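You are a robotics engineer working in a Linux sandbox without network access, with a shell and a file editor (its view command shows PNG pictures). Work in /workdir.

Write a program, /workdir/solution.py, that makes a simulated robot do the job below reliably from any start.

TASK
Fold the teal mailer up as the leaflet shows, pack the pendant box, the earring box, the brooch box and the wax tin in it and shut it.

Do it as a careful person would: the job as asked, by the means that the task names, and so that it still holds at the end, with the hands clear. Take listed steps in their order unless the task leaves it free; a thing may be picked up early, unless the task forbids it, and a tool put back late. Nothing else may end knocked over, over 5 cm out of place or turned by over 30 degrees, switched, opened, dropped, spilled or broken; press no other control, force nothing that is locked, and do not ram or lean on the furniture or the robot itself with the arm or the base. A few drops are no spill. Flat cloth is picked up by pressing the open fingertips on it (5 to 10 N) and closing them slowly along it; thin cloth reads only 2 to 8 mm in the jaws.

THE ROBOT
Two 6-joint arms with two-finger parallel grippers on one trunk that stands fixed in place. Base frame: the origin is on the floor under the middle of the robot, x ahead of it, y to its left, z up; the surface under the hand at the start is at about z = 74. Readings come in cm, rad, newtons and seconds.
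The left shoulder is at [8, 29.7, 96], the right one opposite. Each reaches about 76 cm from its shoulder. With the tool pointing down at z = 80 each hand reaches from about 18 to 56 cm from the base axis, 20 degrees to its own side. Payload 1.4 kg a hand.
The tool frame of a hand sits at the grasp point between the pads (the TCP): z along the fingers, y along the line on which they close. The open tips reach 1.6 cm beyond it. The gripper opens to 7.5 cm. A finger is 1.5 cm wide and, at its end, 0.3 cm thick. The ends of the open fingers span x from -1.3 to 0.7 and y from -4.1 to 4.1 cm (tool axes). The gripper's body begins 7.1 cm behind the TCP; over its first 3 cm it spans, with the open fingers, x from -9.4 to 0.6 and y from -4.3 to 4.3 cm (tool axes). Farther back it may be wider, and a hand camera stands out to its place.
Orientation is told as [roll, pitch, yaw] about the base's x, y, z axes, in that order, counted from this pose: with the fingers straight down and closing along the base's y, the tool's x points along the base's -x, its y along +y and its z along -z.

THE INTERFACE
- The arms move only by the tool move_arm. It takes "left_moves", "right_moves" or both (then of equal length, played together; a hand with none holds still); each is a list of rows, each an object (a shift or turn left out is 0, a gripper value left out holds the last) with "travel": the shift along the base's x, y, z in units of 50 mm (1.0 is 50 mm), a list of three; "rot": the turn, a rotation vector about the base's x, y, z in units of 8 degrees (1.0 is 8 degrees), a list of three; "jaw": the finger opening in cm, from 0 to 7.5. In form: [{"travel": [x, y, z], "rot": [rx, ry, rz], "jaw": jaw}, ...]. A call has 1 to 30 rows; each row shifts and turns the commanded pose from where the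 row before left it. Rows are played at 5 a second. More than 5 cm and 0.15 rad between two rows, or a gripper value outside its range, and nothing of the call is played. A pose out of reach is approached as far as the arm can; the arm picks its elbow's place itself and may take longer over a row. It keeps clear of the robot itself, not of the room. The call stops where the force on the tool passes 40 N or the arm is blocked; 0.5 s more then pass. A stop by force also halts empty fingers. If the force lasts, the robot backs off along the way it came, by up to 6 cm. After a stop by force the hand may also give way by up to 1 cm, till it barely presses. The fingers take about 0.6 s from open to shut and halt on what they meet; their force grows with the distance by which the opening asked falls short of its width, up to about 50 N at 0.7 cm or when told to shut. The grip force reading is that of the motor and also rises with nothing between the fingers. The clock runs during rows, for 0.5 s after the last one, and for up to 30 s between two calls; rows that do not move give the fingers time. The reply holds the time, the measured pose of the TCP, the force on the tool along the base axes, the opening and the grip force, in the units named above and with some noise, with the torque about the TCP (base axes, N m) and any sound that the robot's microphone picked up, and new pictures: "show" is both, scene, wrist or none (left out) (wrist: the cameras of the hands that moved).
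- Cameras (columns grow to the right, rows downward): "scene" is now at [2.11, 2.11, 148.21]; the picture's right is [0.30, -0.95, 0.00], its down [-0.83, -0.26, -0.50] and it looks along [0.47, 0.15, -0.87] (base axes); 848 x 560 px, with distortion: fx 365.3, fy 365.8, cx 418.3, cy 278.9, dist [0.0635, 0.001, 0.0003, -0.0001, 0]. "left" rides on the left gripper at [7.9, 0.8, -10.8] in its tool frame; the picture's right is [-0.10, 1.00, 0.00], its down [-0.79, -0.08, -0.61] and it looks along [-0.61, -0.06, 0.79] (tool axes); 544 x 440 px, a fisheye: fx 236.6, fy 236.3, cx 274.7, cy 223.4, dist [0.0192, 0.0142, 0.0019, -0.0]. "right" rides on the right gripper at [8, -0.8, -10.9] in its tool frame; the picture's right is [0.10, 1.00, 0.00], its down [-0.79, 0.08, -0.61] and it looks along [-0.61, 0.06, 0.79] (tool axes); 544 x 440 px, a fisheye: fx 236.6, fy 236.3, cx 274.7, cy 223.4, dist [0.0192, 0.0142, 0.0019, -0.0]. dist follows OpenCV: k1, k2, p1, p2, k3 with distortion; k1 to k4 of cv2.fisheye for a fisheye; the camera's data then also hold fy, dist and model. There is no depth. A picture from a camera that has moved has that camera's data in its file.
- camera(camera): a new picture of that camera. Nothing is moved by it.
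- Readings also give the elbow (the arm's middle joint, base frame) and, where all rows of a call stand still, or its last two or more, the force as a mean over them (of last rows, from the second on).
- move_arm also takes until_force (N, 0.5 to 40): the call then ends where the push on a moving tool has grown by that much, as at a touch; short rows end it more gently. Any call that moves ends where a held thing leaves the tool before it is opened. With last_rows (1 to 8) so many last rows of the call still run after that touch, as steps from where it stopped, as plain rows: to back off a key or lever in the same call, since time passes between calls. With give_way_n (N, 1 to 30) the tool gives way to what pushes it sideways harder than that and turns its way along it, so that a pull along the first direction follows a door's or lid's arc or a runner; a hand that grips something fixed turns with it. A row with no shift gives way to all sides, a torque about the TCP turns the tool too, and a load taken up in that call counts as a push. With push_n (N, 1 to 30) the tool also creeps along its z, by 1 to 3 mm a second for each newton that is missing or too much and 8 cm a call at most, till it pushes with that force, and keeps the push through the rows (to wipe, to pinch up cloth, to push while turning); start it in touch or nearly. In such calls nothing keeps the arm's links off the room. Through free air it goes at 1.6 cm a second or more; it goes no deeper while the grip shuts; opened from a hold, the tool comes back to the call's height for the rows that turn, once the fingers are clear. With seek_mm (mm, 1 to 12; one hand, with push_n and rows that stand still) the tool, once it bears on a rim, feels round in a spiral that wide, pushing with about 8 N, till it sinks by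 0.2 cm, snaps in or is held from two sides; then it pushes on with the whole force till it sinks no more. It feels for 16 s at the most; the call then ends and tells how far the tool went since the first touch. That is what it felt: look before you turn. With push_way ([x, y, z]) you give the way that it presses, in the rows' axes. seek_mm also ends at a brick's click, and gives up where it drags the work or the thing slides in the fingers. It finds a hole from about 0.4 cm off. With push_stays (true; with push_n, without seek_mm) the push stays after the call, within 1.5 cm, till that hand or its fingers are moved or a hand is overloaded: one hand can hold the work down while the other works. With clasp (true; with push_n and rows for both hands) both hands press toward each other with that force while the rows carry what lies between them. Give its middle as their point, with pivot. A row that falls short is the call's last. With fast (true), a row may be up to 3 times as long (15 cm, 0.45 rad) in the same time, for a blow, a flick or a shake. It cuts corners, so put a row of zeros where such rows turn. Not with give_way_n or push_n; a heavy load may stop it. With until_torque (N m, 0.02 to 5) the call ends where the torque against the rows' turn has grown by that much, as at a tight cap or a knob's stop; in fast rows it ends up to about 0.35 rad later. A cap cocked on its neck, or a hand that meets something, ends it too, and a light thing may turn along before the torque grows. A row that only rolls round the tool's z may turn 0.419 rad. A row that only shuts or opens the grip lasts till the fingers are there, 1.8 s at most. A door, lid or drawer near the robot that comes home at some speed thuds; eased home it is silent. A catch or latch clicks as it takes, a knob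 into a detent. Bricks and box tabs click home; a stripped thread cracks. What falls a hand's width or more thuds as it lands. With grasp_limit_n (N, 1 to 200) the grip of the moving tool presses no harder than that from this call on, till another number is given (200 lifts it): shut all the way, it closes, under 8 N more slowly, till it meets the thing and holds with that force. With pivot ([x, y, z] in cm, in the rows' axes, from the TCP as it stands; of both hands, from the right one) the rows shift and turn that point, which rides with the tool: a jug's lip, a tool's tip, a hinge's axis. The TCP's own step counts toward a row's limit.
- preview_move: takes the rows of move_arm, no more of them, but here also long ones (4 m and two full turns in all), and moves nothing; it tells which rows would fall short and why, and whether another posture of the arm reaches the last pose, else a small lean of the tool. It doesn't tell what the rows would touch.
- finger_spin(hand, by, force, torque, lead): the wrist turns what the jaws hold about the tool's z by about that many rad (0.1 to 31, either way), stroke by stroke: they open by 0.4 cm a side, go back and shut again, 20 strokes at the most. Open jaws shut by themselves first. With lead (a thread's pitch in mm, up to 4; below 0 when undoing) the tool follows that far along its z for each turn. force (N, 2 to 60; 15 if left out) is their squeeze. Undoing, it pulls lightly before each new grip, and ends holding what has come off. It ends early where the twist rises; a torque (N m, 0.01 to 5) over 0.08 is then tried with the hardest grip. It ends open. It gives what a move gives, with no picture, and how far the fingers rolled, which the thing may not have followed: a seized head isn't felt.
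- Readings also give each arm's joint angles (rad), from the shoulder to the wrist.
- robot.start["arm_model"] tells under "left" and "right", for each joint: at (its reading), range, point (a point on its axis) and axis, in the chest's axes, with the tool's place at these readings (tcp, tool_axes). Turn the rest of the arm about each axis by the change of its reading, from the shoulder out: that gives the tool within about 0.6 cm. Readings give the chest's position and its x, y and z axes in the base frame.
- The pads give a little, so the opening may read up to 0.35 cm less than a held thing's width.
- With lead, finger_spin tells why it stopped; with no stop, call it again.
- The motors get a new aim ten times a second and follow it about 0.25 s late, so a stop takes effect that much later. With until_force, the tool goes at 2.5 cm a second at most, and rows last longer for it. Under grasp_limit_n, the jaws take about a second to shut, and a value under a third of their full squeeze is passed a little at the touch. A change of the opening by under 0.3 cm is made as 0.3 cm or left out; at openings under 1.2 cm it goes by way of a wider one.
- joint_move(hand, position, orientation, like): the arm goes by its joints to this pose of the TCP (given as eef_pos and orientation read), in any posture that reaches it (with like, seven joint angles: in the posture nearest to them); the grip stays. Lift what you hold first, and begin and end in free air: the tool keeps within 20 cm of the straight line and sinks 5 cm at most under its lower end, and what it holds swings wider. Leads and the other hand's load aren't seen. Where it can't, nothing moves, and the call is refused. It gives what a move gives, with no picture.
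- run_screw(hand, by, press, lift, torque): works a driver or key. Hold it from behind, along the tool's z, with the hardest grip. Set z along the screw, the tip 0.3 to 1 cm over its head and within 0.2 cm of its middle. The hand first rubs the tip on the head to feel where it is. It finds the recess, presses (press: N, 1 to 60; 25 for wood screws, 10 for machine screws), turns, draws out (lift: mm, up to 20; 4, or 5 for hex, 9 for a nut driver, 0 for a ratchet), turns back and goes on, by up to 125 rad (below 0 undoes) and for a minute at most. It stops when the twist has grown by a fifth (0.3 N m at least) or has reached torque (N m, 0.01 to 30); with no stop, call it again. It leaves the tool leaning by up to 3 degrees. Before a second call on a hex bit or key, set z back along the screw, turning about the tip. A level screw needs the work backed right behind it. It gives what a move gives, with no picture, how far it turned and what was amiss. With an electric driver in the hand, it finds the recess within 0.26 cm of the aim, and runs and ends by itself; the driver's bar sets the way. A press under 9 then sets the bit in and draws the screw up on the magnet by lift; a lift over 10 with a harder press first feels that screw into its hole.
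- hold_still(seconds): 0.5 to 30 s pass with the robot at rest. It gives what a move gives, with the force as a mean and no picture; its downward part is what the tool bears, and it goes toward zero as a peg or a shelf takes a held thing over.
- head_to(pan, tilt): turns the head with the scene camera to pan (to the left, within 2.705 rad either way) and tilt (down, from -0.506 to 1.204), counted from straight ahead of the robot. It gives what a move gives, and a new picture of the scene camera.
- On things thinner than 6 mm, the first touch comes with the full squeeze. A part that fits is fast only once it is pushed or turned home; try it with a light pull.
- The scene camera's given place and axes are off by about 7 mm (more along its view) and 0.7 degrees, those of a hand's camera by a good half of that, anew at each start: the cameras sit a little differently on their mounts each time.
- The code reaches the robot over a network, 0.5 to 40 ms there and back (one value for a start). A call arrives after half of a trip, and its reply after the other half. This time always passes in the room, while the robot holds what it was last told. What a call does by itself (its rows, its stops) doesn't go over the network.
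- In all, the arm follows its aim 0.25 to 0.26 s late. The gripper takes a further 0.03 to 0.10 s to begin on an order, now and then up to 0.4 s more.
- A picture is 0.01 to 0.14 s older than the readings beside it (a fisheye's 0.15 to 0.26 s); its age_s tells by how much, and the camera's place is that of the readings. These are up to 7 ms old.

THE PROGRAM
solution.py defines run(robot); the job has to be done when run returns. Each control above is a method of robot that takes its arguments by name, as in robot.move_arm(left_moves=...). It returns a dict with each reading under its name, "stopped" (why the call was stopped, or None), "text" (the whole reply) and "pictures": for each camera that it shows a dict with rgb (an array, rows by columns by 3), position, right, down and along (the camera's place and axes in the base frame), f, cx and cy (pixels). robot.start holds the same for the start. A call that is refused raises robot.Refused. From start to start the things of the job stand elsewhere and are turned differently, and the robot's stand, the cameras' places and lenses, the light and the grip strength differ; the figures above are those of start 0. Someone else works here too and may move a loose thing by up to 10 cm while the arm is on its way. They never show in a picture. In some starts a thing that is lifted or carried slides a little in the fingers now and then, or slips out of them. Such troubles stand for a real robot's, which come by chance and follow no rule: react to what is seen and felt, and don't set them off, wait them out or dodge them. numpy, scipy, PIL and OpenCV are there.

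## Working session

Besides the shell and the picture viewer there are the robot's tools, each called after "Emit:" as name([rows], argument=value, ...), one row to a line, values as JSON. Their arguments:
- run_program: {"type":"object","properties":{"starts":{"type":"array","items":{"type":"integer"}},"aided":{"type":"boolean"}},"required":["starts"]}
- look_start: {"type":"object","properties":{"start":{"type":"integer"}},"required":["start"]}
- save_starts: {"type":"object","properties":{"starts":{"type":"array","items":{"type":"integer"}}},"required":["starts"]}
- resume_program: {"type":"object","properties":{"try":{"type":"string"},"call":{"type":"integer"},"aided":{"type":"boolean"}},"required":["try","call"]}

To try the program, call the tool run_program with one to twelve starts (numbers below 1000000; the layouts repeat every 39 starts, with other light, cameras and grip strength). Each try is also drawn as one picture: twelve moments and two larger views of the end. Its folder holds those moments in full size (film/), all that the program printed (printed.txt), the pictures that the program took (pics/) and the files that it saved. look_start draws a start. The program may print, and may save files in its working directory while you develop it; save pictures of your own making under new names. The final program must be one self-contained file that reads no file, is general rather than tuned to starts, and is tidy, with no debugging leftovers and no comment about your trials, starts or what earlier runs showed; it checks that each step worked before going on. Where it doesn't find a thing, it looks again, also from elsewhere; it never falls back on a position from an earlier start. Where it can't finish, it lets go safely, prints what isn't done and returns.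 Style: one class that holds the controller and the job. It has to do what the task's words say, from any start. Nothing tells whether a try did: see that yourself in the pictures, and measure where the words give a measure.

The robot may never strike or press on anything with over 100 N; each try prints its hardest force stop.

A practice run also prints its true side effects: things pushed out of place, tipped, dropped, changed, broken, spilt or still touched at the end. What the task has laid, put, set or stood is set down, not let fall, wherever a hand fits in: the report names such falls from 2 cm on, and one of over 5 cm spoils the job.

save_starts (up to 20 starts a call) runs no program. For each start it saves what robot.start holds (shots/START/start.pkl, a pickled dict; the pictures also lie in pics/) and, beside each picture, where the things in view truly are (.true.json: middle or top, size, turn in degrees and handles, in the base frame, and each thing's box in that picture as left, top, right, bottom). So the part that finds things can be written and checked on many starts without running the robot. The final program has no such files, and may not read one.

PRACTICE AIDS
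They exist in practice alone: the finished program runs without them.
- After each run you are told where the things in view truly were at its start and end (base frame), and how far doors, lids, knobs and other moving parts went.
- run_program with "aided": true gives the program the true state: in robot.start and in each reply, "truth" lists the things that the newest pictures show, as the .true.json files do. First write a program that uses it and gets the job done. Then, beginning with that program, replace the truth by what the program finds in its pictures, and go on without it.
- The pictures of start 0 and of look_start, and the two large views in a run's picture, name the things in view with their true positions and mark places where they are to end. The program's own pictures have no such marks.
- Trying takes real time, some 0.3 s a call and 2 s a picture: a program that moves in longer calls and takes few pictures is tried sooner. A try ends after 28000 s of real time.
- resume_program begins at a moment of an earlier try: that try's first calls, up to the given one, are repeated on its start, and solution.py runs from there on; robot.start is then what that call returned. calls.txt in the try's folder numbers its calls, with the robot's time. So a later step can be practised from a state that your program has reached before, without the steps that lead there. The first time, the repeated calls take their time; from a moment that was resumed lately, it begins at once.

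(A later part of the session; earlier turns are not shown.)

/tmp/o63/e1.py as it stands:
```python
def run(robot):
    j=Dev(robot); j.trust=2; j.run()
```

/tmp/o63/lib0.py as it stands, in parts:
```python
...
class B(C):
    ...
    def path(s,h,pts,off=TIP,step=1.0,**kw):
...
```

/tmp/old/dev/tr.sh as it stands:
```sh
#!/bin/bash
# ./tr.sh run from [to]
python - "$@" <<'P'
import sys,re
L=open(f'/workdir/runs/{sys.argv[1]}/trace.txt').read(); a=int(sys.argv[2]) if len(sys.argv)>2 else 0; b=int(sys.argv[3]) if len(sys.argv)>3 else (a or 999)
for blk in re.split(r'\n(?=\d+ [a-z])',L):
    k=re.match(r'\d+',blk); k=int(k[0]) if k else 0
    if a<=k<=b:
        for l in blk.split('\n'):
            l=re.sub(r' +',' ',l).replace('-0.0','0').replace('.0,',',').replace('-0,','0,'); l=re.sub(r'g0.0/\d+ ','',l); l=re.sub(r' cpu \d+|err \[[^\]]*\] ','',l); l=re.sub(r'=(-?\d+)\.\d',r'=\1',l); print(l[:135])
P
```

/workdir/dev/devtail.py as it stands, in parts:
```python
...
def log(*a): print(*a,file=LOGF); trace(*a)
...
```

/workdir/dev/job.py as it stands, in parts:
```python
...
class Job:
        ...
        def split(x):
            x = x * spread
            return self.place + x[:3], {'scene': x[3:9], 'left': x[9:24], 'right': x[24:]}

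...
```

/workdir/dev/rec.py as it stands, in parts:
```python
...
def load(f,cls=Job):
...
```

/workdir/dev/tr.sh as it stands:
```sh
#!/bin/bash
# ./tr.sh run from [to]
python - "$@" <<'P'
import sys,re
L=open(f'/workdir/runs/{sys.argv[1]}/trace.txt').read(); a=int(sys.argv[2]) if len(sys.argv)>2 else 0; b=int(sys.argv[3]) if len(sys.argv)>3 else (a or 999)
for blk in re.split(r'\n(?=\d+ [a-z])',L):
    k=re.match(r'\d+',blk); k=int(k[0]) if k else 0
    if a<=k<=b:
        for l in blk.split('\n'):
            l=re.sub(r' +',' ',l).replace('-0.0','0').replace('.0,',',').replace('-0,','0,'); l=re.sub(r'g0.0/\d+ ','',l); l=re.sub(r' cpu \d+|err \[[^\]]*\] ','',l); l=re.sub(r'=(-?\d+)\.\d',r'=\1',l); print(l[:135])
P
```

```bash
cd /workdir/dev; ./tr.sh 126_start244 29 30 | cut -c1-220 | head -120
```

```text
29 roll the left wall in
 529 travel r -1.4,8.7,3.7 e0,0.2,0.2 g3.5/0 F0,-1,2 LbackE=81
 531 hold_s r -1.5,8.8,3.4 e-0.1,0.3,-0.1 g0.9/28 F-2,0,11 
 533 travel l -0.4,14.3,5.3 e0.1,0.1,0.3 g7.5/0 F-1,0,2 o -1.5,8.8,3.4 F-1,0,10 Louter=30
 535 roll_s l -0.5,11.4,5.0 e-0.1,0.1,0.2 g7.5/0 F-1,1,1 o -1.4,8.8,3.4 F0,0,10 
 537 roll_s l -0.5,7.6,7.9 e0,0.1,0.0 g7.5/0 F0,2,-1 o -1.4,8.8,3.4 F-1,0,9 LfrontE=88 LbackE=88 Louter=82
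 539 roll_s l -0.6,8,7.0 e-0.1,0,0.1 g5.5/0 F0,0,2 o -1.4,8.8,3.4 F-1,0,9 Louter=85
 541 roll_s l -0.5,7.1,6.2 e0,0,0.2 g5.2/0 F0,1,-2 o -1.4,8.8,3.4 F-1,0,9 Ltop=71
 543 roll_s l -0.7,7,0.8 e-0.2,0,-0.3 g3.8/1 F0,0,2 o -1.4,8.8,3.4 F-2,0,10 Louter=88 Ltop=98 Linner=50
 545 roll_s l -0.6,8.4,1.0 e-0.1,-0.1,0 g0.9/35 F-3,0,-2 o -1.4,8.9,3.4 F-1,0,9 Ltop=71 Linner=109
 547 seat_t l -0.6,8.4,1.3 e-0.1,-0.1,0.0 g1.4/0 F2,0,-0 o -1.4,8.9,3.4 F0,0,8 Linner=106
 549 seat_t l -0.4,8.5,4.5 e0,0,0 g1.4/0 F0,0,-0 o -1.4,8.9,3.4 F-1,0,10 
 551 seat_t l -0.4,8.5,4.6 e0.1,0,0.1 g0.9/18 F1,-1,-1 o -1.4,8.8,3.4 F-1,1,11 Ltop=69 Linner=110
 553 let_go r -1.4,8.6,3.4 e0,0.1,-0.1 g3.0/0 F1,0,-2 
 556 seat_t l -0.6,8.5,4.3 e-0.1,0,0 g0.9/18 F0,-1,12 
 558 seat_t l -0.6,8.6,4.2 e-0.2,0.1,-0.1 g0.8/42 F-1,0,18 
 560 seat_t l -0.8,8.7,4.0 e-0.3,0.2,-0.1 g0.8/41 F-6,1,22 Ltop=71
 562 seat_t l -1,8.9,3.7 e-0.5,0.4,-0.3 g0.9/41 F-4,-1,25 
 564 seat_t l -1.2,8.9,3.4 e-0.7,0.4,-0.6 g0.9/41 F-1,-2,26 
 566 seat_t l -1.2,9,3.3 e-0.8,0.5,-0.7 g0.9/41 F-6,1,31 Linner=108
 568 seat_t l -0.2,8.4,4.4 e0.2,-0.1,0.4 g1.5/4 F0,0,-1 Linner=87 42.5 -0.9 -2.0
 570 seat_t l -0.2,8.4,4.1 e0.2,-0.1,0.5 g1.3/3 F-1,1,5 Ltop=79 Linner=89
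 572 seat_t l -0.2,8.4,4.1 e0.3,-0.1,0.5 g1.2/11 F-1,1,7 Louter=90 Ltop=74 Linner=94
 574 seat_t l -0.3,8.3,3.8 e0.2,-0.2,0.3 g1.2/12 F-2,1,18 
 576 seat_t l -0.5,8.5,3.6 e0,0,0.2 g1.2/12 F-3,0,19 
 578 seat_t l -0.5,8.5,3.3 e0,0,0.0 g1.2/15 F-3,0,22 
 580 seat_t l -0.8,8.6,3.0 e-0.3,0.1,-0.3 g1.2/14 F-2,0,23 
 582 seat_t l -0.9,8.6,2.7 e-0.5,0.1,-0.5 g1.2/15 F0,-2,24 
 584 seat_t l -1,8.6,2.3 e-0.5,0.1,-0.8 g1.3/15 F0,-2,23 
 586 seat_t l -1.1,8.6,2.1 e-0.7,0.1,-0.9 g1.3/15 F1,-2,22 
 588 seat_t l -4,10.5,0.4 e-3.5,2,-2.6 g1.2/4 F0,1,9 Ltop=69 Linner=109 38.8 1.3 -4.0
 590 seat_t l -0.7,8.7,3.2 e-0.2,0.2,0 g1.2/5 F-1,0,-1 Linner=105 42.3 -0.5 -2.0
 592 seat_t l -0.6,8.7,3.6 e-0.1,0.2,-0.1 g1.2/5 F0,0,-1 
 594 seat_t l -0.6,8.7,3.6 e-0.1,0.2,0 g0.9/23 F0,0,-0 Ltop=65 Linner=114
 596 seat_t l -2.1,9.6,2.4 e-1.7,1.1,-1.1 g0.9/24 F0,0,1 40.8 0.2 -2.0
 598 seat_t l -2.5,9.6,2.1 e-2,1.1,-1.3 g0.9/24 F2,0,0 
 600 seat_t l -2.8,9.6,1.9 e-2.3,1.1,-1.5 g0.9/24 F1,0,3 40.4 0.2 -2.0
 602 seat_t l -3,9.6,1.6 e-2.5,1.1,-1.7 g0.9/24 F0,-1,5 Ltop=67 Linner=112
 604 seat_t l -3.2,9.8,1.2 e-2.7,1.3,-2.0 g0.9/25 F2,-2,4 
 606 seat_t l -0.7,8.7,3.3 e-0.3,0.2,0 g1.4/1 F-1,1,-1 Ltop=71 Linner=103 42.5 -0.3 -2.0
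 608 let_go l -0.5,8.6,3.4 e-0.1,0.1,0.1 g7.5/0 F0,-1,-0 42.8 -0.5 -3.0
 [613] t1066 P[41.9 -0.4 -2.9] | LfrontE=89 LbackE=89 Louter=89 Ltop=71 Linner=104 | BAD Ltop 90/71, Linner 90/104 | fit 0.000
30 press the left tab home
 614 travel l -1.8,6.6,7.0 e0,0.2,0.1 g3.0/0 F-1,0,0 
 615 bear l -1.9,6.6,5.7 e-0.1,0.2,0.0 g3.0/0 F2,2,8 
 616 bear l -2.2,6.7,5.4 e-0.4,0.3,-0.2 g3.0/0 F4,2,20 
 [621] t1086 P[41.9 -0.4 -2.9] | | BAD Ltop 90/72, Linner 90/103 | fit 0.000
```

```bash
cd /workdir/dev; cat devtail.py; cat e1.py; cat hist.py | head -40
```

```text
import pickle, time, traceback
np.set_printoptions(precision=2, suppress=True, linewidth=200)
SHORT={'front wall':'front','back wall':'back','lid':'lid','tuck flap':'tuck'}
for _h in SIDE:
    for _a,_b in (('front ear',)*2,('back ear',)*2,('outer wall','outer'),('wall top','top'),('inner wall','inner'),('lid wing','wing')): SHORT[f'{_h} {_a}']=f'{_h} {_b}'
LOGF=open('log.txt','w',buffering=1)
TRF=open('trace.txt','w',buffering=1)
def trace(*a): print(*a,file=TRF)
def log(*a): print(*a,file=LOGF); trace(*a)
short=lambda k:k.replace('left ','L').replace('right ','R').replace(' ear','E')
class Spy:
    def __init__(s,rb): s.rb=rb; s.start=rb.start; s.Refused=rb.Refused; s.n=0; s.T={}; s.fresh=set(); s.see(rb.start)
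    def see(s,r):
        if 'truth' in r:
            s.fresh=set()
            for t in r['truth']:
                k=t['name'].replace('teal mailer ',''); k=SHORT.get(k,k); s.T[k]=t; s.fresh.add(k)
            if 'back' not in s.fresh and {'lid','teal mailer'}<=s.fresh:
                m=s.T['teal mailer']; d=rz(-m['yaw']-90)@np.subtract(s.T['lid']['centre'],m['centre']); l=s.T['lid']['now']
                s.T['back']=dict(now=round(np.degrees(np.arctan2(d[2],d[0]-5.15)-np.arctan2(4.98*sin(l),5.32+4.98*cos(l))),1),fake=1); s.fresh.add('back')
            ears=[s.T[k]['centre'][2]-74.15 for k in('left front ear','right front ear') if k in s.fresh]
            if 'front' not in s.fresh and ears and max(ears)<2.3:
                s.T['front']=dict(now=round(np.degrees(np.arcsin(max(ears)/2.75)),1),fake=1); s.fresh.add('front')
    def __getattr__(s,k):
        f=getattr(s.rb,k)
        def g(**kw):
            r=f(**kw); s.n+=1; s.see(r)
            ex=[l[:150] for l in r['text'].split('\n') if l and not l.startswith(('stops so far','t:','left_','right_','chest','head','left joints','right joints'))] if k!='camera' else []
            if ex or r['stopped']:
                st=[x.name for x in traceback.extract_stack() if x.name not in('g','play','follow','stroke','<lambda>','attempt','run')]
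                log(f'  [{s.n}]',st[-1],*(ex or [r['stopped']]),r['left_force'],r['right_force'])
            return r
        return g
class Dev(Job):
    misfit=0; trust=False; trace=False; stop_at=None; traced=()
    def __init__(s,robot,state=None):
        spy=Spy(robot); Job.__init__(s,spy); s.k=0; s.last={}
        if state:
            d=pickle.load(open('/workdir/runs/'+state+'.pkl','rb')); spy.n=d.pop('n'); spy.T.update(d.pop('T',{})); s.__dict__.update(d)
            for h in SIDE:
                was=s.read_pose(h); keep=s.reading; s.reading=robot.start; now=s.read_pose(h); s.reading=keep
                if np.linalg.norm(now[0]-was[0])>.3: log('aim shifted',h,(now[0]-was[0]).round(1)); s.aim[h]=(s.aim[h][0]+now[0]-was[0],now[1]@was[1].T@s.aim[h][1])
            s.reading=robot.start
    def set_up(s):
        if s.table is None: Job.set_up(s)
    drops={}
    def pack(s,name):
        if name not in s.drops or not s.packing_grip(name,s.things[name]): return Job.pack(s,name)
        hand,grip=s.packing_grip(name,s.things[name]); s.pick(hand,name,grip)
        gate,over,slot=s.way_in(hand,name,grip[0])
        v=s.drops[name]*SIDE[hand]+s.place[1]; s.drops={k:x for k,x in s.drops.items() if k!=name}; at=gate+(over-gate)*(v-gate[1])/(over-gate)[1]
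        s.follow(hand,[s.clasp(a,grip,h) for a,h in((gate,3.3),(gate,7.2),(at,7.2))],2); s.load=None
        s.follow(hand,[s.clasp(at,grip,7.2,7.5)]*3,grasp_limit_n=200); raise Trouble('let fall on purpose')
    def state(s):
        d={k:v for k,v in s.__dict__.items() if k not in('robot','fit','pics','union','trust','trace','traced','stop_at','drops') and not callable(v)}; d['n']=s.robot.n; d['T']=dict(s.robot.T)
        d['reading']={k:v for k,v in s.reading.items() if k not in('pictures','truth')}; return d
    def save(s,name): pickle.dump(s.state(),open(name+'.pkl','wb'))
    def A(s,*names):
        T=s.robot.T; return ' '.join(f"{short(k)}={T[k]['now']}" for k in names if k in s.robot.fresh)
    def tplace(s,fresh=None):
        T=s.robot.T; fresh=fresh or s.robot.fresh; m=T['teal mailer']; ang={k:T[k]['now'] for k in PANELS if k in T and 'now' in T[k]}; poses=fold(ang)
        A=[[0,0]];B=[m['centre'][:2]]
        C={'front':(-7.82,0),'back':(7.81,0),'lid':(15.45,0),'tuck':(22.76,0),**{f'{h} {n}':(u,v*g) for h,g in SIDE.items() for n,u,v in(('outer',0,11.48),('top',0,14.47),('inner',0,17.4))}}
        for k,c in C.items():
            if k in fresh and 'fake' not in T[k] and PANELS[k][0] in fresh|{'floor'}: A.append((poses[k][0]@[*c,.15]+poses[k][1])[:2]); B.append(T[k]['centre'][:2])
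        A=np.array(A);B=np.array(B); a=A-A.mean(0); b=B-B.mean(0)
        yaw=np.degrees(np.arctan2((a[:,0]*b[:,1]-a[:,1]*b[:,0]).sum(),(a*b).sum())) if len(A)>2 else m['yaw']+90
        return np.r_[m['centre'][:2],yaw]
    def note(s,h):
        names=[x.name for x in traceback.extract_stack()]
        if s.trace==2 and 'park' not in names: s.robot.camera(camera='scene'); fresh=s.robot.fresh
        else: fresh=set()
        if 'park' in names and 'let_go' not in names: return
        T=s.robot.T; seen=s.__dict__.setdefault('seen',{})
        ch=[k for k in PANELS if k in fresh and 'now' in T[k] and abs(T[k]['now']-seen.get(k,0))>1.5]
        for k in ch: seen[k]=T[k]['now']
        pl=()
        if 'teal mailer' in T:
            m=T['teal mailer']; pl=(*m['centre'][:2],m['yaw']+90); old=s.__dict__.get('pl',(0,0,0)); pl=s.__dict__.update(pl=pl) or pl if np.abs(np.subtract(pl,old)*[1,1,.15]).max()>.25 else ()
        st=[x for x in traceback.extract_stack() if x.name not in('note','play','follow','stroke','sweep','reach')][-1]
        V=lambda a,n=1:','.join(f'{x:.{n}f}' for x in a); o=OTHER[h]; q=s.true_pose(h,s.joints[h]); t=s.hand_pose(h); lag=np.diag([1,SIDE[h],1])@rz(-s.place[2])@(t[0]+t[1]@TIP-q[0]-q[1]@TIP)
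        trace(f" {s.robot.n} {st.name[:6]} {h[0]} {V(s.where(h))} e{V(lag)} g{s.reading[h+'_finger_gap']:.1f}/{s.reading[h+'_gripper_force']:.0f} F{V(s.reading[h+'_force'],0)}"+(f" o {V(s.where(o))} F{V(s.reading[o+'_force'],0)}" if s.push[o].any() else ''),s.A(*ch),*pl)
    def snap(s,cam='scene'):
        p=Job.snap(s,cam); s.__dict__.setdefault('pics',[]).append(p); s.__dict__.setdefault('union',set()).update(s.robot.fresh); s.pics=s.pics[-3:]
        return p
    def pack_pics(s,pics): return [{k:(cv2.imencode('.png',v)[1] if k=='rgb' else v) for k,v in p.items() if k not in('teal','wood','card','balanced')} for p in pics]
    def find_thing(s,p,name,near=(50,0),within=70):
        r=Job.find_thing(s,p,name,near,within)
        if within<10:
            t=s.robot.T.get(name); tr=None if t is None else np.r_[t['centre'][:2],t['yaw']]+s.off
            pickle.dump(dict(s.state(),pics=s.pack_pics([p]),name=name,near=near,got=r,true=tr),open(f'pick{s.k:02}.pkl','wb'))
            log('  wrist',name,'was',near.round(1),'got',r if r is None else r.round(1),'true',tr if tr is None else tr.round(1))
        return r
    def look(s):
        s.union=set(); before=s.state(); before.update(place=s.place.copy(),angles=dict(s.angles),backdrop=dict(s.backdrop)); t=time.process_time(); err=None
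        if s.trust==2:
            s.wait(0.5); [s.evidence(s.snap(c)) for c in('scene',*SIDE)]; s.misfit=0
        else:
            try: Job.look(s)
            except Trouble as e: err=e
        T=s.robot.T; U=s.union; tr={k:T[k]['now'] for k in CREASES if k in U}; tp=None; o=''
        if 'teal mailer' in U:
            tp=s.tplace(U)
            if 'off' not in s.__dict__: s.off=wrap(s.place-tp)
            tp=tp+s.off; o=f' err {wrap(s.place-tp).round(1)}'
        things={k:np.r_[T[k]['centre'][:2],T[k]['yaw']]+s.off for k in THINGS if k in U}
        rec=dict(before,pics=s.pack_pics(s.pics),true_angles=tr,true_place=tp,true_things=things,T=dict(T),got=(s.place.copy(),dict(s.angles),dict(s.things)))
        pickle.dump(rec,open(f'rec{s.k:02}.pkl','wb'))
        ch=[k for k in CREASES if abs(tr.get(k,s.angles[k])-s.last.get(k,0))>2.5]
        for k in ch: s.last[k]=tr.get(k,s.angles[k])
        o+=' | '+' '.join(f'{short(k)}={s.last[k]:.0f}'+'?'*(k not in tr) for k in ch)
        if s.trust!=2:
            bad=[f'{short(k)} {s.angles[k]:.0f}/{tr[k]:.0f}' for k in tr if abs(tr[k]-s.angles[k])>5]
            if not s.packed:
                bad+=[f'{k[:4]} none' for k in THINGS if k not in s.things]
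                bad+=[f'{k[:4]} {d.round(1)}' for k in things if k in s.things for d in [np.r_[(s.things[k]-things[k])[:2],((s.things[k]-things[k])[2]+90)%180-90 if k!='wax tin' else 0]] if (np.abs(d)>[.6,.6,8]).any()]
            if bad: o+=' | BAD '+', '.join(bad)
            o+=f' | fit {s.misfit:.3f} cpu {time.process_time()-t:.0f}'+(' FAILED' if err else '')
        if s.trust:
            s.place=tp; s.angles={**(before['angles'] if s.trust==2 else s.angles),**tr}; s.things.update(things)
        elif err: raise err
        s.save(f's{s.k:02}')
        log(f'   [{s.robot.n}] t{s.reading["t"]:.0f} P{s.place.round(1)}'+o)
    def attempt(s,what,action):
        if s.stop_at and (s.k>=s.stop_at if isinstance(s.stop_at,int) else s.stop_at in what): raise Trouble('stop here')
        s.k+=1; log(f'{s.k} {what}'+f' #{s.tries[what]}'*(s.tries[what]>0))
        def act():
            try: action()
            except Trouble as e:
                log('  TROUBLE',str(e)[:110],' > '.join(f'{x.name}:{x.lineno}' for x in traceback.extract_tb(e.__traceback__)[2:5])); raise
        s.trace=1+any(k in what for k in s.traced); Job.attempt(s,what,act)
    def play(s,paths,**o):
        try: Job.play(s,paths,**o)
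        finally:
            if s.trace and s.place is not None: s.note(next(iter(paths)))

def guarded(f):
    def run(robot):
        try: f(robot)
        except Trouble as e:
            tb=traceback.extract_tb(e.__traceback__); print('TROUBLE',str(e)[:90],' > '.join(f'{x.name}:{x.lineno}' for x in tb[1:]))
    return run
def run(robot):
    j=Dev(robot); j.trust=0; j.traced=('front wall','ear in','lift the left','lift the right','crease','roll','wing in','tuck','shut'); j.run()
# places of the flat mailer in a run's scene pictures
import sys,glob,json,numpy as np,cv2
from geo import *
import job
def load(f):
    p=json.load(open(f[:-4]+'.json')); p['rgb']=cv2.imread(f)[...,::-1].copy(); p['camera']=f.split('_')[-1][:-4]
    p['told']=p['eye']=(np.array(p['position']),upright(np.stack([p['right'],p['down'],p['along']],1))); return Job.colour_maps(p)
if __name__=='__main__':
    j=Job(FR); np.set_printoptions(precision=1,suppress=True)
    fs=sorted(glob.glob(f'/workdir/runs/{sys.argv[1]}/pics/*_scene.png')); print(len(fs))
    for f in fs[int(sys.argv[2]):int(sys.argv[3])]:
        try: print(f.split('/')[-1][:3],j.find_flat(load(f)),end='; ')
        except Exception as e: print(f,e)
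```

```bash
cd /workdir/dev; cat p1_head.py p2_arm.py
```

```text
"""Folds the teal mailer up, packs the four things in it and shuts it.

Lengths are in cm and angles in degrees, joint angles in rad. The mailer's frame has its origin
on the table under the middle of the floor panel, u toward the lid and v to the left. Strokes
are written for the left hand and mirrored for the right one.
"""
import re
from collections import Counter
from contextlib import suppress
from itertools import islice, product

import cv2
import numpy as np
from scipy.optimize import least_squares
from scipy.spatial import cKDTree
from scipy.spatial.transform import Rotation

TABLE = 74.0
CARD = 0.3
SIDE = {'left': 1, 'right': -1}
OTHER = {'left': 'right', 'right': 'left'}
JOINTS = [0, 1, 3, 4, 5, 6]
DOWN = np.diag([-1.0, 1.0, -1.0])       # the tool's axes with the fingers straight down
TIP = np.array([0.2, 0.0, 1.6])         # between the fingertips, in the tool's frame
FREE = np.zeros(6)                      # a push: force, and torque about the TCP
STIFFNESS = np.array([15000, 25000, 14000, 1400, 1400, 670])     # of the joints, in N cm per rad
PLATE = np.array(list(product((10.5, 13.5, 16.5), range(-40, 41, 2), (78, 81.5, 84, 87))))      # the robot's own front

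# The mailer's left half: name -> (parent, hinge runs along, hinge's place, outline when flat).
CUT = {
    'floor': (None, None, 0, [(-5.15, 8.83), (5.15, 8.83)]),
    'front': ('floor', 'v', -5.15, [(-9.4, 0), (-9.55, 0.55), (-9.95, 0.95), (-10.5, 1.1), (-10.5, 8.5), (-5.15, 8.5)]),
    'back': ('floor', 'v', 5.15, [(5.15, 8.5), (10.47, 8.5)]),
    'lid': ('back', 'v', 10.47, [(10.47, 7.72), (20.43, 7.72)]),
    'tuck': ('lid', 'v', 20.43, [(20.43, 7.27), (23.2, 7.27), (24.1, 7.0), (24.8, 6.3), (25.1, 5.3)]),
    'front ear': ('front', 'u', 8.5, [(-10.37, 8.5), (-10.13, 10.85), (-8.7, 13.2), (-5.8, 13.2), (-5.5, 12.9),
                                      (-5.5, 8.5)]),
    'back ear': ('back', 'u', 8.5, [(5.5, 8.5), (5.5, 12.9), (5.8, 13.2), (8.7, 13.2), (10.13, 10.85), (10.37, 8.5)]),
    'outer': ('floor', 'u', 8.83, [(-5.28, 8.83), (-5.28, 14.14), (5.28, 14.14), (5.28, 8.83)]),
    'top': ('outer', 'u', 14.14, [(-4.97, 14.14), (-4.93, 14.81), (4.93, 14.81), (4.97, 14.14)]),
    'inner': ('top', 'u', 14.81, [(-4.93, 14.81), (-4.63, 19.97), (4.63, 19.97), (4.93, 14.81)]),
    'wing': ('lid', 'u', 7.72, [(10.7, 7.72), (10.75, 8.4), (11.5, 9.4), (12.3, 10.3), (13.1, 11.05), (14.1, 11.7),
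                                (15.2, 12.13), (18.3, 12.13), (19.85, 7.72)]),
}

THINGS = {'pendant box': (5.6, 4.0, 1.8), 'earring box': (4.0, 3.6, 1.8),
          'brooch box': (4.8, 3.6, 1.8), 'wax tin': (3.8, 3.8, 1.7)}
WOOD = np.array([135, 108, 64])         # pictures are balanced to give the table this colour
# Redness, blueness and brightness of each thing's lid, and of its foot if that differs.
HUES = {'pendant box': [(-0.055, 0.09, -0.87), (-0.12, 0.16, -1.1)], 'earring box': [(0.135, -0.01, -0.08)],
        'brooch box': [(0.02, -0.04, 0.2)], 'wax tin': [(0.255, -0.06, -0.37)]}
# Where the things go, in their order: u, v, the hand's pitch, and how far before the thing's middle the fingertips are.
SLOTS = {'pendant box': (2.45, 2.7, 43, 0.6), 'earring box': (2.45, -3.5, 43, 0.6),
         'brooch box': (-1.8, 3.0, 27, 0.1), 'wax tin': (-1.8, -3.3, 27, 0.1)}
BENCH = np.array([42.0, 0.0, 0.0])      # the place where both hands reach all round the mailer


class Trouble(Exception):
    """A step did not work and cannot be mended."""


def spin(vector):
    """The rotation matrix of a rotation vector in rad."""
    angle = np.linalg.norm(vector)
    if angle < 1e-12:
        return np.eye(3)
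    x, y, z = np.asarray(vector) / angle
    k = np.array([[0, -z, y], [z, 0, -x], [-y, x, 0]])
    return np.eye(3) + np.sin(angle) * k + (1 - np.cos(angle)) * k @ k


def rx(a):
    return spin([np.radians(a), 0, 0])


def ry(a):
    return spin([0, np.radians(a), 0])


def rz(a):
    return spin([0, 0, np.radians(a)])


def cos(a):
    return np.cos(np.radians(a))


def sin(a):
    return np.sin(np.radians(a))


def wrap(a):
    return (a + 180) % 360 - 180


def turn_between(start, end):
    return Rotation.from_matrix(end @ start.T).as_rotvec()


def upright(matrix):
    """The rotation nearest to a matrix of rounded figures."""
    u, _, vt = np.linalg.svd(matrix)
    return u @ vt


def lean(out=0, ahead=0, turn=0):
    """The left hand's axes: turned about its fingers, then with the wrist toward the robot, then outward."""
    return rx(-out) @ ry(-ahead) @ rz(turn) @ DOWN


def lowest(axes, y=0):
    """The lowest point of a fingertip in the tool's frame, for the left hand with these axes."""
    return TIP - np.array([0.5, 0.15, 0]) * np.clip(10 * axes[2], -1, 1) + [0, y, 0]


def make_panels():
    """All panels: name -> (parent, point on the hinge, axis that folds it up, anticlockwise outline)."""
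    panels = {}
    for name, (parent, along, place, half) in CUT.items():
        half = np.array(half, float)
        if along == 'u':
            shapes = {f'{hand} {name}': (parent if parent in panels else f'{hand} {parent}', [0, s * place, CARD / 2],
                                         [s, 0, 0], half * [1, s]) for hand, s in SIDE.items()}
        else:
            whole = np.vstack([half, (half[half[:, 1] > 0] * [1, -1])[::-1]])
            shapes = {name: (parent, [place, 0, CARD / 2], [0, -np.sign(place), 0], whole)}
        for key, (parent, point, axis, outline) in shapes.items():
            if cv2.contourArea(outline.astype(np.float32), oriented=True) < 0:
                outline = outline[::-1]
            panels[key] = (parent, np.array(point, float), np.array(axis, float), outline)
    return panels


def make_edges():
    """Short pieces of the card's cut edges and creases: panel, middle when flat, half run, outward normal, whether cut."""
    panels, points, runs = [], [], []
    for number, (_, _, _, outline) in enumerate(PANELS.values()):
        for a, b in zip(outline, np.roll(outline, -1, 0)):
            count = max(1, int(np.linalg.norm(b - a) / 0.5))
            for k in range(count):
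                panels.append(number)
                points.append([*(a + (b - a) * (k + 0.5) / count), 0])
                runs.append([*((b - a) / count / 2), 0])
    normals = np.cross(runs, [0, 0, 1]) / np.linalg.norm(runs, axis=1)[:, None]
    return np.array(panels), np.array(points), np.array(runs), normals, panel_at(points + 0.5 * normals) < 0


def make_plan():
    """The flat card as a map with a pixel for each mm, which holds the panels' numbers."""
    plan = np.full((600, 600), -1, np.int16)
    for number, (_, _, _, outline) in enumerate(PANELS.values()):
        cv2.fillPoly(plan, [np.round(10 * outline + 300).astype(np.int32)], number)
    return plan


def panel_at(points):
    u, v = np.moveaxis(np.clip(10 * points[..., :2] + 300.5, 0, 599).astype(int), -1, 0)
    return PLAN[v, u]


PANELS = make_panels()
CREASES = list(PANELS)[1:]
PLAN = make_plan()
EDGE_PANEL, EDGE_POINT, EDGE_RUN, EDGE_NORMAL, EDGE_CUT = make_edges()


def fold(angles):
    """Every panel's rotation and shift from its flat place, for the given crease angles."""
    poses = {None: (np.eye(3), np.zeros(3))}
    for name, (parent, point, axis, _) in PANELS.items():
        rot, shift = poses[parent]
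        turn = spin(axis * np.radians(angles.get(name, 0)))
        poses[name] = (rot @ turn, shift + rot @ (point - turn @ point))
    return poses


def frame(place):
    """Rotation and origin of a frame on the table, given as x, y and turn."""
    return rz(place[2]), np.array([place[0], place[1], TABLE])


def project(picture, points, eye=None):
    """Pixels of points in the base frame, seen from eye (place and axes) or from the picture's own."""
    place, axes = eye or picture['eye']
    local = (np.asarray(points, float) - place) @ axes
    x, y, z = local[..., 0], local[..., 1], local[..., 2]
    k = picture['dist']
    if picture['model'] == 'fisheye':
        r = np.hypot(x, y)
        t = np.arctan2(r, z)
        scale = t * (1 + t**2 * (k[0] + t**2 * (k[1] + t**2 * (k[2] + t**2 * k[3])))) / np.maximum(r, 1e-9)
        a, b = x * scale, y * scale
    else:
        x, y = x / z, y / z
        r2 = x * x + y * y
        scale = 1 + r2 * (k[0] + r2 * (k[1] + r2 * k[4]))
        a = x * scale + 2 * k[2] * x * y + k[3] * (r2 + 2 * x * x)
        b = y * scale + k[2] * (r2 + 2 * y * y) + 2 * k[3] * x * y
    return np.stack([picture['cx'] + picture['f'] * a, picture['cy'] + picture['fy'] * b], -1)


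def sample(image, pixels):
    pixels = pixels.astype(np.float32)
    return cv2.remap(image, pixels[..., 0], pixels[..., 1], cv2.INTER_LINEAR)


def hues(colours, blur):
    """Redness, blueness and brightness of balanced colours."""
    r, g, b = cv2.split(cv2.GaussianBlur(colours, (0, 0), blur))
    total = r + g + b + 25
    return (r - g) / total, (b - g) / total, np.log(total / np.float32(WOOD.sum() + 25))


def grid(xs, ys, height=0.0):
    """Points that high over the table, a row for each x."""
    return np.stack(np.meshgrid(xs, ys, [TABLE + height], indexing='ij'), -1)[:, :, 0]


def window(pixels, picture, margin):
    """The rows and columns of a picture round some pixels."""
    size = picture['rgb'].shape[1::-1]
    low = np.clip(pixels.reshape(-1, 2).min(0) - margin, 0, np.subtract(size, 4)).astype(int)
    high = np.clip(pixels.reshape(-1, 2).max(0) + margin, low + 4, size).astype(int)
    return slice(low[1], high[1]), slice(low[0], high[0])


def paint(part, shapes, streaks=()):
    """Paints shapes into a part of a picture and dark streaks over them, as softly as a camera sees them."""
    rows, columns = part
    size = (columns.stop - columns.start, rows.stop - rows.start)
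    canvas = np.zeros((3 * size[1], 3 * size[0]), np.uint8)
    for outlines, value in [(shape[None], 255) for shape in shapes] + [(streaks, 0)] * (len(streaks) > 0):
        cv2.fillPoly(canvas, ((outlines - [columns.start, rows.start]) * 48 + 16.5).astype(np.int32), value, shift=4)
    return cv2.GaussianBlur(cv2.resize(canvas, size, interpolation=cv2.INTER_AREA) / np.float32(255), (0, 0), 1.0)


def refine(misfit, x, steps, scales=(3, 2, 1, 1)):
    """Least squares for a misfit that is rough on a fine scale. Gives the best figures and their cost."""
    miss = misfit(x)
    for scale in scales:
        slopes = np.stack([misfit(x + step) - misfit(x - step) for step in np.diag(scale * steps / 2)], 1)
        shift = np.clip(np.linalg.lstsq(slopes, -miss, rcond=None)[0], -5, 5) * scale * steps
        x, miss = min([(x, miss)] + [(x + k * shift, misfit(x + k * shift)) for k in (0.4, 1, 2)],
                      key=lambda trial: trial[1] @ trial[1])
    return x, miss @ miss


def corners_of(name, spot, height):
    """The corners of a thing at a spot (x, y and turn), that high over the table."""
    length, width, _ = THINGS[name]
    corners = ([(0.47 * cos(a), 0.47 * sin(a), 0) for a in range(0, 360, 20)] if length == width
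               else [(0.5, 0.5, 0), (-0.5, 0.5, 0), (-0.5, -0.5, 0), (0.5, -0.5, 0)])
    rot, origin = frame(spot)
    return (np.array(corners) * [length, width, 0]) @ rot.T + origin + [0, 0, height]


def lay_out(angles, place):
    """The rotations and shifts that take the flat panels to where they are in the base frame."""
    rot, origin = frame(place)
    rots, shifts = zip(*list(fold(angles).values())[1:])
    return rot @ np.array(rots), np.array(shifts) @ rot.T + origin


def card_points(angles, place):
    """The points along all the card's edges in the base frame."""
    rots, shifts = lay_out(angles, place)
    return np.einsum('nij,nj->ni', rots[EDGE_PANEL], EDGE_POINT + [0, 0, CARD / 2]) + shifts[EDGE_PANEL]


def draw_card(picture, part, rots, shifts, offset=0):
    """The mailer as it would look in a part of a picture: its faces are teal, its cut edges are not."""
    rot, shift = rots[EDGE_PANEL], shifts[EDGE_PANEL]
    corners = np.stack([EDGE_POINT + k * EDGE_RUN + [0, 0, z] for k, z in ((-1, 0), (1, 0), (1, CARD), (-1, CARD))], 1)
    corners = corners @ rot.transpose(0, 2, 1) + shift[:, None]
    pixels = project(picture, corners) + offset
    faces = [pixels[EDGE_PANEL == number, k] for number in range(len(PANELS)) for k in (0, 3)]
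    eye, middle, normal = picture['eye'][0], corners.mean(1), np.einsum('nij,nj->ni', rot, EDGE_NORMAL)
    shown = EDGE_CUT & (((eye - middle) * normal).sum(1) > 0)
    start, end = ((points - shifts[:, None]) @ rots - [0, 0, CARD / 2] for points in ((middle + 0.1 * normal)[shown], eye))
    through = start[..., 2:] / (start[..., 2:] - end[..., 2:])
    shown[shown] = ~((through[..., 0] > 0) & (through[..., 0] < 1)
                     & (panel_at(start + through * (end - start)) == np.arange(len(PANELS))[:, None])).any(0)
    return paint(part, faces, pixels[shown])


def grazes(pose, points, margin):
    """Whether a hand in this pose comes that near to any of the points."""
    x, y, z = ((points - pose[0]) @ pose[1]).T
    depth = TIP[2] - z
    wide = np.where(depth > 7, 4.5, (pose[2] or 0) / 2 + 0.25 + 0.25 * depth)
    hand = ((depth > -margin) & (depth < 26) & (x < 0.7 + margin) & (np.abs(y) < wide + margin)
            & (-x < np.minimum(0.3 + 1.2 * depth, 9.5) + margin))
    camera = np.linalg.norm([x - 8, y, z + 11], axis=0) < 2.5 + margin
    return (hand | camera | (np.linalg.norm([x + 4.4, y, z + 20], axis=0) < 8.5 + margin)).any()


class Job:
    def __init__(self, robot):
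        self.robot = robot
        self.reading = robot.start
        self.arm = {hand: self.arm_model(hand) for hand in SIDE}
        self.flaws = {hand: np.zeros(15) for hand in SIDE}      # joint zeros, shoulder shift, camera mount
        self.scene_flaws = np.zeros(6)
        self.aim, self.joints, self.push = {}, {}, {}
        for hand in SIDE:
            self.take_aim(hand)
        self.adrift = set()                                     # the hands whose aim is not well known since a stop
        self.mover = 'left'                                     # the hand that moved last
        self.gripping = dict.fromkeys(SIDE, False)
        self.clicks = 0                                         # how many have been heard
        self.tries = Counter()                                  # step -> how often it was begun
        self.round = 0                                          # how often the present step was tried before
        self.place = None                                       # the mailer's x, y and turn
        self.shoved = np.zeros(3)                               # the same before the last push
        self.stalls = 0                                         # how many pushes have lately failed to move it
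        self.angles = dict.fromkeys(CREASES, 0.0)
        self.things = {}                                        # name -> x, y and turn
        self.stowed = {}                                        # the same, of those that have been set down in the mailer
        self.load = None                                        # the hand that carries a thing, and where it took it
        self.doubted = []                                       # spots just pushed at, or where a close look missed a thing
        self.boxed = self.packed = False                        # all four walls stand; all the things are in
        self.prised = None                                      # the side whose wing has been bent up
        self.pressed = set()                                    # the sides whose tab has been pressed home
        self.table = None                                       # its near edge, right end and left end
        self.leaflet = np.zeros((0, 3))                         # points along its foot
        self.offsets = np.zeros(4)                              # of the parked hands' pictures, in pixels
        self.backdrop = {}                                      # camera -> where it sees teal that is not the mailer

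    # ---- the arms ----

    def arm_model(self, hand):
        start = self.robot.start
        model = start['arm_model'][hand]
        chest, axes = np.array(start['chest position']), np.array(start['chest axes']).T
        axis = np.array(model['axis'])[JOINTS] @ axes.T
        return {'at': np.array(model['at'])[JOINTS], 'range': np.array(model['range'])[JOINTS],
                'point': np.array(model['point'])[JOINTS] @ axes.T + chest,
                'axis': axis / np.linalg.norm(axis, axis=1)[:, None],
                'tcp': axes @ model['tcp'] + chest, 'tool': upright(axes @ np.array(model['tool_axes']).T)}

    def forward(self, hand, q):
        """The TCP, the tool's axes and each joint's point and axis at these joint angles."""
        arm = self.arm[hand]
        rot, shift, points, axes = np.eye(3), np.zeros(3), [], []
        for point, axis, angle in zip(arm['point'], arm['axis'], q - arm['at']):
            points.append(rot @ point + shift)
            axes.append(rot @ axis)
            turn = spin(axis * angle)
            rot, shift = rot @ turn, shift + rot @ (point - turn @ point)
        return rot @ arm['tcp'] + shift, rot @ arm['tool'], np.array(points), np.array(axes)

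    def inverse(self, hand, tcp, rot, seed=None):
        """The joint readings that truly give this pose, and how far they stay from the joints' ends."""
        arm, flaws = self.arm[hand], self.flaws[hand]
        zeros, tcp = np.radians(flaws[:6]), tcp - flaws[6:9]
        if seed is None:
            away = tcp - arm['point'][0]
            q = np.array([np.arctan2(away[1], away[0]) * arm['axis'][0][2], 0.9, 1.5, 0.6, 1.57, 0])
            x = self.forward(hand, q)[1].T @ rot[:, 0]
            q[5] = np.arctan2(x[1], x[0]) * np.sign(arm['axis'][5] @ arm['tool'][:, 2])
        else:
            q = seed + zeros
        for _ in range(40):
            at, axes_at, points, axes = self.forward(hand, q)
            miss = np.r_[tcp - at, 20 * turn_between(axes_at, rot)]
            if np.linalg.norm(miss) < 0.005:
                break
            jacobian = np.vstack([np.cross(axes, at - points).T, 20 * axes.T])
            step = np.linalg.solve(jacobian.T @ jacobian + 0.3 * np.eye(6), jacobian.T @ miss)
            q = q + step * min(1, 0.5 / np.abs(step).max())
        q = q - zeros
        spare = min((q - arm['range'][:, 0]).min(), (arm['range'][:, 1] - q).min())
        return q, spare if np.linalg.norm(miss) < 0.05 else -1.0

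    def read_joints(self, hand):
        return np.array(self.reading[f'{hand}_joint angles'])[JOINTS]

    def read_pose(self, hand):
        rot = Rotation.from_euler('xyz', self.reading[f'{hand}_orientation']).as_matrix() @ DOWN
        return np.array(self.reading[f'{hand}_eef_pos'], float), rot

    def true_pose(self, hand, q, flaws=None):
        flaws = self.flaws[hand] if flaws is None else flaws
        tcp, rot, _, _ = self.forward(hand, q + np.radians(flaws[:6]))
        return tcp + flaws[6:9], rot

    def take_aim(self, hand):
        """After a stop, the arm is aimed at where it stands."""
        self.aim[hand], self.joints[hand], self.push[hand] = self.read_pose(hand), self.read_joints(hand), FREE

    def hand_pose(self, hand):
        """The TCP and the tool's axes as they truly are now."""
        q = self.read_joints(hand)
        tcp, rot = self.true_pose(hand, q)
        return tcp + self.read_pose(hand)[0] - self.forward(hand, q)[0], rot

    def lag(self, hand):
        """How far the joints' friction keeps a lowered hand above its aim."""
        return np.clip(self.hand_pose(hand)[0][2] - self.true_pose(hand, self.joints[hand])[0][2], 0, 0.5)

    def play(self, paths, **options):
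        """Plays lists of (joint angles, jaw, push), one for each hand that moves.

        The joints are springs, so a push is made by aiming them beyond their angles by its torque.
        """
        length = max(len(path) for path in paths.values())
        self.mover = next(iter(paths))
        if 'grasp_limit_n' in options:
            self.gripping[self.mover] = options['grasp_limit_n'] < 200
        for first in range(0, length, 30):
            moves, before = {}, (dict(self.aim), dict(self.joints), dict(self.push))
            for hand, path in paths.items():
                rows = moves[f'{hand}_moves'] = []
                for k in range(first, min(first + 30, length)):
                    q, jaw, push = path[min(k, len(path) - 1)]
                    tcp, rot, points, axes = self.forward(hand, q)
                    torques = np.cross(axes, tcp - points) @ push[:3] + axes @ push[3:]
                    tcp, rot = self.forward(hand, q + torques / STIFFNESS)[:2]
                    rows.append({'travel': ((tcp - self.aim[hand][0]) / 5).tolist(),
                                 'rot': (np.degrees(turn_between(self.aim[hand][1], rot)) / 8).tolist()})
                    if jaw is not None:
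                        rows[-1]['jaw'] = float(jaw)
                    self.aim[hand], self.joints[hand], self.push[hand] = (tcp, rot), q, push
            try:
                self.reading = self.robot.move_arm(**moves, **options)
            except self.robot.Refused as refusal:
                self.aim, self.joints, self.push = before
                raise Trouble(f'a move was refused ({refusal})') from None
            self.clicks += 'heard: click' in self.reading['text']
            stopped = self.reading['stopped']
            if stopped or 'out of reach' in self.reading['text']:
                self.adrift.update(SIDE if stopped else paths)
            if stopped and 'left the tool' in stopped and self.load:
                self.load = None
            elif stopped and 'left the tool' in stopped:
                # Only card has slid between the fingers: press again, and go on from that row.
                first += int(re.search(r'row (\d+)', stopped)[1])
                for hand in SIDE:
                    path = paths.get(hand, [(self.joints[hand], None, self.push[hand])])
                    q, jaw, push = path[min(first, len(path)) - 1]
                    paths[hand] = [(q, jaw, k * push) for k in (0, 0.25, 0.5, 0.75, 1)] + path[first:]
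                    self.aim[hand] = self.read_pose(hand)
                return self.play(paths)
            if stopped or 'out of reach' in self.reading['text']:
                for hand in SIDE if stopped else paths:
                    self.take_aim(hand)
                raise Trouble(f'a move was cut short ({stopped or "out of reach"})')

    def line(self, hand, poses, step, start=None):
        """A path along straight lines through poses (TCP, axes, jaw, push), step cm a row."""
        q, _, push = start or (self.joints[hand], None, self.push[hand])
        tcp, rot = self.true_pose(hand, q)
        path = []
        for goal, axes, jaw, force in poses:
            turn = turn_between(rot, axes)
            begin, end = tcp + rot @ TIP, goal + axes @ TIP
            count = int(max(1, np.ceil(np.linalg.norm(end - begin) / step - 0.01),
                            np.ceil(np.linalg.norm(turn) / 0.12 + np.linalg.norm((force - push)[:3]) / 4)))
            for k in np.arange(1, count + 1) / count:
                now = spin(turn * k) @ rot
                q, spare = self.inverse(hand, begin + (end - begin) * k - now @ TIP, now, q)
                if spare < 0:
                    raise Trouble(f'the {hand} hand cannot reach {np.round(end)}')
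                path.append((q, jaw, push + (force - push) * k))
            tcp, rot, push = goal, axes, force
        return path

    def swing(self, hand, start, goal, height, jaw):
        """A path by the joints from one set of angles to another, with the fingertips kept that far over the table."""
        fine = [self.forward(hand, start + (goal - start) * k)[:2] for k in np.linspace(0, 1, 11)]
        count = 1 + int(10 * max(max(np.linalg.norm(b[0] - a[0]) / 3.5, np.linalg.norm(turn_between(a[1], b[1])) / 0.135)
                                 for a, b in zip(fine, fine[1:])))
        path = []
        for k in np.arange(1, count + 1) / count:
            q = start + (goal - start) * k
            tcp, rot = self.true_pose(hand, q)
            sag = TABLE + height - (tcp + rot @ TIP)[2]
            if sag > 0.3:
                raised, spare = self.inverse(hand, tcp + [0, 0, sag], rot, q)
                q = raised if spare > 0 else q
            path.append((q, jaw, FREE))
        return path

    def to_base(self, hand, point, axes, jaw=None, force=(0, 0, 0), finger=TIP, place=None):
        """The pose that puts a point of the hand at a point of the mailer's frame, mirrored for the right hand."""
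        mirror = np.diag([1.0, SIDE[hand], 1.0])
        rot, origin = frame(self.place if place is None else place)
        axes = rot @ mirror @ axes @ mirror
        arm, force = axes @ mirror @ finger, rot @ mirror @ force
        return origin + rot @ mirror @ point - arm, axes, jaw, np.r_[force, np.cross(arm, force)]

    def where(self, hand, finger=TIP):
        """Where a point of the hand is in the mailer's frame, mirrored for the right hand."""
        mirror = np.diag([1.0, SIDE[hand], 1.0])
        rot, origin = frame(self.place)
        tcp, axes = self.hand_pose(hand)
        return mirror @ rot.T @ (tcp + axes @ mirror @ finger - origin)

    def follow(self, hand, poses, step=1.0, **options):
        self.play({hand: self.line(hand, poses, step)}, **options)

    def stroke(self, hand, stops, step=1.0, finger=TIP, **options):
        """Moves through stops (point, axes, and if need be jaw and force) of the mailer's frame."""
        self.follow(hand, [self.to_base(hand, *stop, finger=finger) for stop in stops], step, **options)

    def above(self, hand, tcp, rot, height):
        """The pose over this one with the fingertips that high, drawn toward the shoulder as far as its reach asks."""
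        up = max(0, TABLE + height - (tcp + rot @ TIP)[2])
        home = (self.arm[hand]['point'][0] - tcp) * [1, 1, 0]
        for back in (0, 1, 2, 3.5, 5, 7, 10):
            over = tcp + [0, 0, up] + back * home / np.linalg.norm(home)
            q, spare = self.inverse(hand, over, rot)
            if spare > 0.02:
                return (over, rot, None, FREE), q
        raise Trouble(f'the {hand} hand cannot reach over {np.round(tcp)}')

    def travel(self, hand, pose, height=8.0):
        """Eases off, goes up to a free height, over to a pose and down to it."""
        here = self.true_pose(hand, self.joints[hand])
        eased = [(*here, None, FREE)] if self.push[hand].any() else []
        path = self.line(hand, eased + [self.above(hand, *here, height)[0]], 2.5)
        path += self.swing(hand, path[-1][0], self.above(hand, *pose[:2], height)[1], height, pose[2])
        path += self.line(hand, [pose], 2.0, path[-1])
        self.play({hand: path})

    def reach(self, hand, point, axes, jaw=0, height=8.0, finger=TIP):
        self.travel(hand, self.to_base(hand, point, axes, jaw, finger=finger), height)

    def bear(self, hand, pressing, force):
        """Touches down gently and presses until the arm reads that force. Gives the push that does it."""
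        push = force / 3
        self.follow(hand, [pressing(k * push) for k in (0, 0.3, 0.6, 0.6, 1)], 0.3)
        push += np.clip((force - self.reading[f'{hand}_force'][2]) / 1.3, -push, 0.6 * force)
        self.follow(hand, [pressing(push)])
        return push

    def hold_down(self, hand, u, v, axes, force, height=4.0):
        """Pins the card to the table with the shut fingertips."""
        finger = lowest(axes)
        self.reach(hand, [u, v, 1.2], axes, 0, height, finger)
        self.bear(hand, lambda push: self.to_base(hand, [u, v, CARD + 0.05], axes, 0, [0, 0, -push], finger), force)

    def let_go(self, hand, jaw):
        """Opens the jaws where they are, at least that far, and eases off."""
        jaw = np.clip(self.reading[f'{hand}_finger_gap'] + 0.8, jaw, 7.5)
        for _ in range(3):                                  # a wrist that is bent by its load may seem to fall short
            with suppress(Trouble):
                path = [(self.joints[hand], jaw, k * self.push[hand]) for k in (1, 0.7, 0.3, 0)]
                return self.play({hand: path}, grasp_limit_n=200)
        raise Trouble(f'the {hand} hand cannot let go')

    def park(self, hand):
        """Takes a hand out of the way, to its own side."""
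        tcp = np.array([28, 34 * SIDE[hand], TABLE + 21])
        if self.gripping[hand]:
            self.let_go(hand, 3 if self.boxed else 7.5)     # a wall that springs open would wedge itself in narrow jaws
        if np.linalg.norm(self.true_pose(hand, self.joints[hand])[0] - tcp) > 0.1:
            self.travel(hand, (tcp, DOWN, 0, FREE), 12)
            aim, rot = self.aim[hand]                       # the sum of many shifts must not creep off
            self.aim[hand] = aim + 0.25 * (self.read_pose(hand)[0] - aim), rot
        if hand in self.adrift:                             # in free air, a hand stands where it is aimed
            self.aim[hand] = self.read_pose(hand)
            self.adrift.remove(hand)

    def make_way(self, hand):
        """Leans a hand away from the other one."""
        tcp, rot = self.true_pose(hand, self.joints[hand])
        leaned = rx(-15 * SIDE[hand]) @ rot
        self.follow(hand, [(tcp + (rot - leaned) @ TIP + [0, 0, 0.5], leaned, None, FREE)])

    def wait(self, seconds):
        self.reading = self.robot.hold_still(seconds=seconds)
```

```bash
cd /workdir/dev; cat > /tmp/clk.py <<'P'
import glob,re,pickle,os
from collections import Counter
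C=Counter()
for f in sorted(glob.glob('/workdir/runs/*/log.txt')):
    run=f.split('/')[-2]
    if int(run[:3])<85: continue
    L=open(f).read(); blks=re.split(r'\n(?=\d+ [a-z])',L)
    for i,b in enumerate(blks):
        m=re.match(r'(\d+) roll the (\w+) wall',b)
        if not m: continue
        k=int(m[1]); h=m[2]
        n=len(re.findall('heard: click',b)); where=re.findall(r'\] (\w+) heard: click',b)
        nxt=blks[i+1] if i+1<len(blks) else ''
        n2=len(re.findall('heard: click',nxt)) if 'tab home' in nxt else 0
        def ang(k):
            p=f'/workdir/runs/{run}/rec{k:02}.pkl'
            if not os.path.exists(p): return None
            t=pickle.load(open(p,'rb'))['true_angles']; return [round(t.get(f'{h} {x}',-1)) for x in('outer','top','inner')]
        C[(n,tuple(where),n2)]+=1
        a=ang(k); a2=ang(k+1)
        if n!=1 or n2 or (a2 and a2[1]<85): print(run,k,h,n,where,n2,a,a2,nxt.split('\n')[0])
print(C)
P
python /tmp/clk.py; grep -h "heard" ../runs/1[012]*/log.txt | sed -E 's/ *\[[0-9]+\] //; s/\[.*//' | sort | uniq -c | sort -rn | head -20
```

```text
085_start78 20 left 0 [] 0 [52, 49, 65] [52, 48, 65] 21 roll the left wall in #1
085_start78 21 left 0 [] 0 [52, 48, 65] [52, 48, 65] 22 roll the left wall in #2
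085_start78 22 left 0 [] 0 [52, 48, 65] [52, 48, 65] 23 draw the mailer into place #1
085_start78 24 left 0 [] 0 [52, 48, 65] None 
085_start91 23 left 0 [] 0 [52, 34, 72] [42, 32, 72] 24 fold the right back ear in #1
085_start91 26 left 0 [] 0 [52, 34, 74] [52, 34, 74] 27 draw the mailer into place #1
085_start91 30 left 0 [] 0 [52, 34, 74] [42, 31, 74] 31 fold the right back ear in #2
088_start78 20 left 0 [] 0 [52, 48, 65] [41, 53, 64] 21 fold the left back ear in #1
092_start112 32 left 0 [] 0 [52, 41, 70] [50, 41, 70] 33 roll the left wall in #1
092_start112 33 left 0 [] 0 [50, 41, 70] [41, 40, 70] 34 fold the left back ear in #1
092_start112 38 left 0 [] 0 [52, 40, 71] [52, 40, 73] 39 roll the left wall in #3
092_start112 39 left 0 [] 0 [52, 40, 73] [52, 41, 64] 40 fold the left back ear in #3
092_start112 43 left 0 [] 0 [52, 40, 73] [41, 40, 73] 44 fold the left back ear in #4
092_start82 22 left 0 [] 1 [90, 75, 104] [90, 85, 94] 23 press the left tab home
096_start112 32 left 0 [] 0 [52, 41, 70] None 
098_start112 32 left 0 [] 0 [52, 41, 68] None 
099_start112 32 left 0 [] 0 [52, 40, 71] None 
100_start112 34 left 0 [] 0 [52, 42, 70] None 
101_start112 34 left 0 [] 0 [52, 40, 70] None 
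103_start117 19 left 1 ['seat_tab'] 0 [90, 81, 98] [90, 81, 98] 20 fold the right back ear in #1
103_start123 20 right 0 [] 0 [51, 15, 1] [51, 15, 1] 21 draw the mailer into place #2
103_start123 23 right 1 ['seat_tab'] 0 [90, 84, 95] [90, 84, 95] 24 fold the left back ear in #1
103_start130 19 right 1 ['seat_tab'] 0 [90, 82, 97] [90, 82, 97] 20 draw the mailer into place
108_start143 17 right 1 ['seat_tab'] 0 [90, 80, 99] [90, 80, 99] 18 draw the mailer into place #1
108_start145 23 left 1 ['seat_tab'] 0 [90, 81, 98] [90, 81, 98] 24 fold the right back ear in #1
108_start145 29 right 0 [] 0 [52, 56, 63] [30, 55, 6] 30 crease the right wall #1
108_start145 31 right 0 [] 0 [52, 54, 65] [33, 57, 1] 32 crease the right wall #2
108_start145 34 right 0 [] 0 [52, 54, 65] [26, 57, 6] 35 crease the right wall #3
108_start145 36 right 0 [] 0 [52, 55, 64] [30, 62, 2] 37 crease the right wall #4
108_start145 38 right 0 [] 0 [52, 56, 62] [26, 62, 7] 39 crease the right wall #5
126_start229 22 left 1 ['seat_tab'] 0 [90, 82, 97] [90, 82, 97] 23 draw the mailer into place
126_start232 17 left 1 ['seat_tab'] 0 [90, 81, 98] [90, 81, 98] 18 fold the right back ear in #1
126_start244 29 left 0 [] 0 [89, 71, 104] [89, 72, 103] 30 press the left tab home
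Counter({(1, ('seat_tab',), 0): 60, (0, (), 0): 25, (0, (), 1): 1})
     50 seat_tab heard: click 
```

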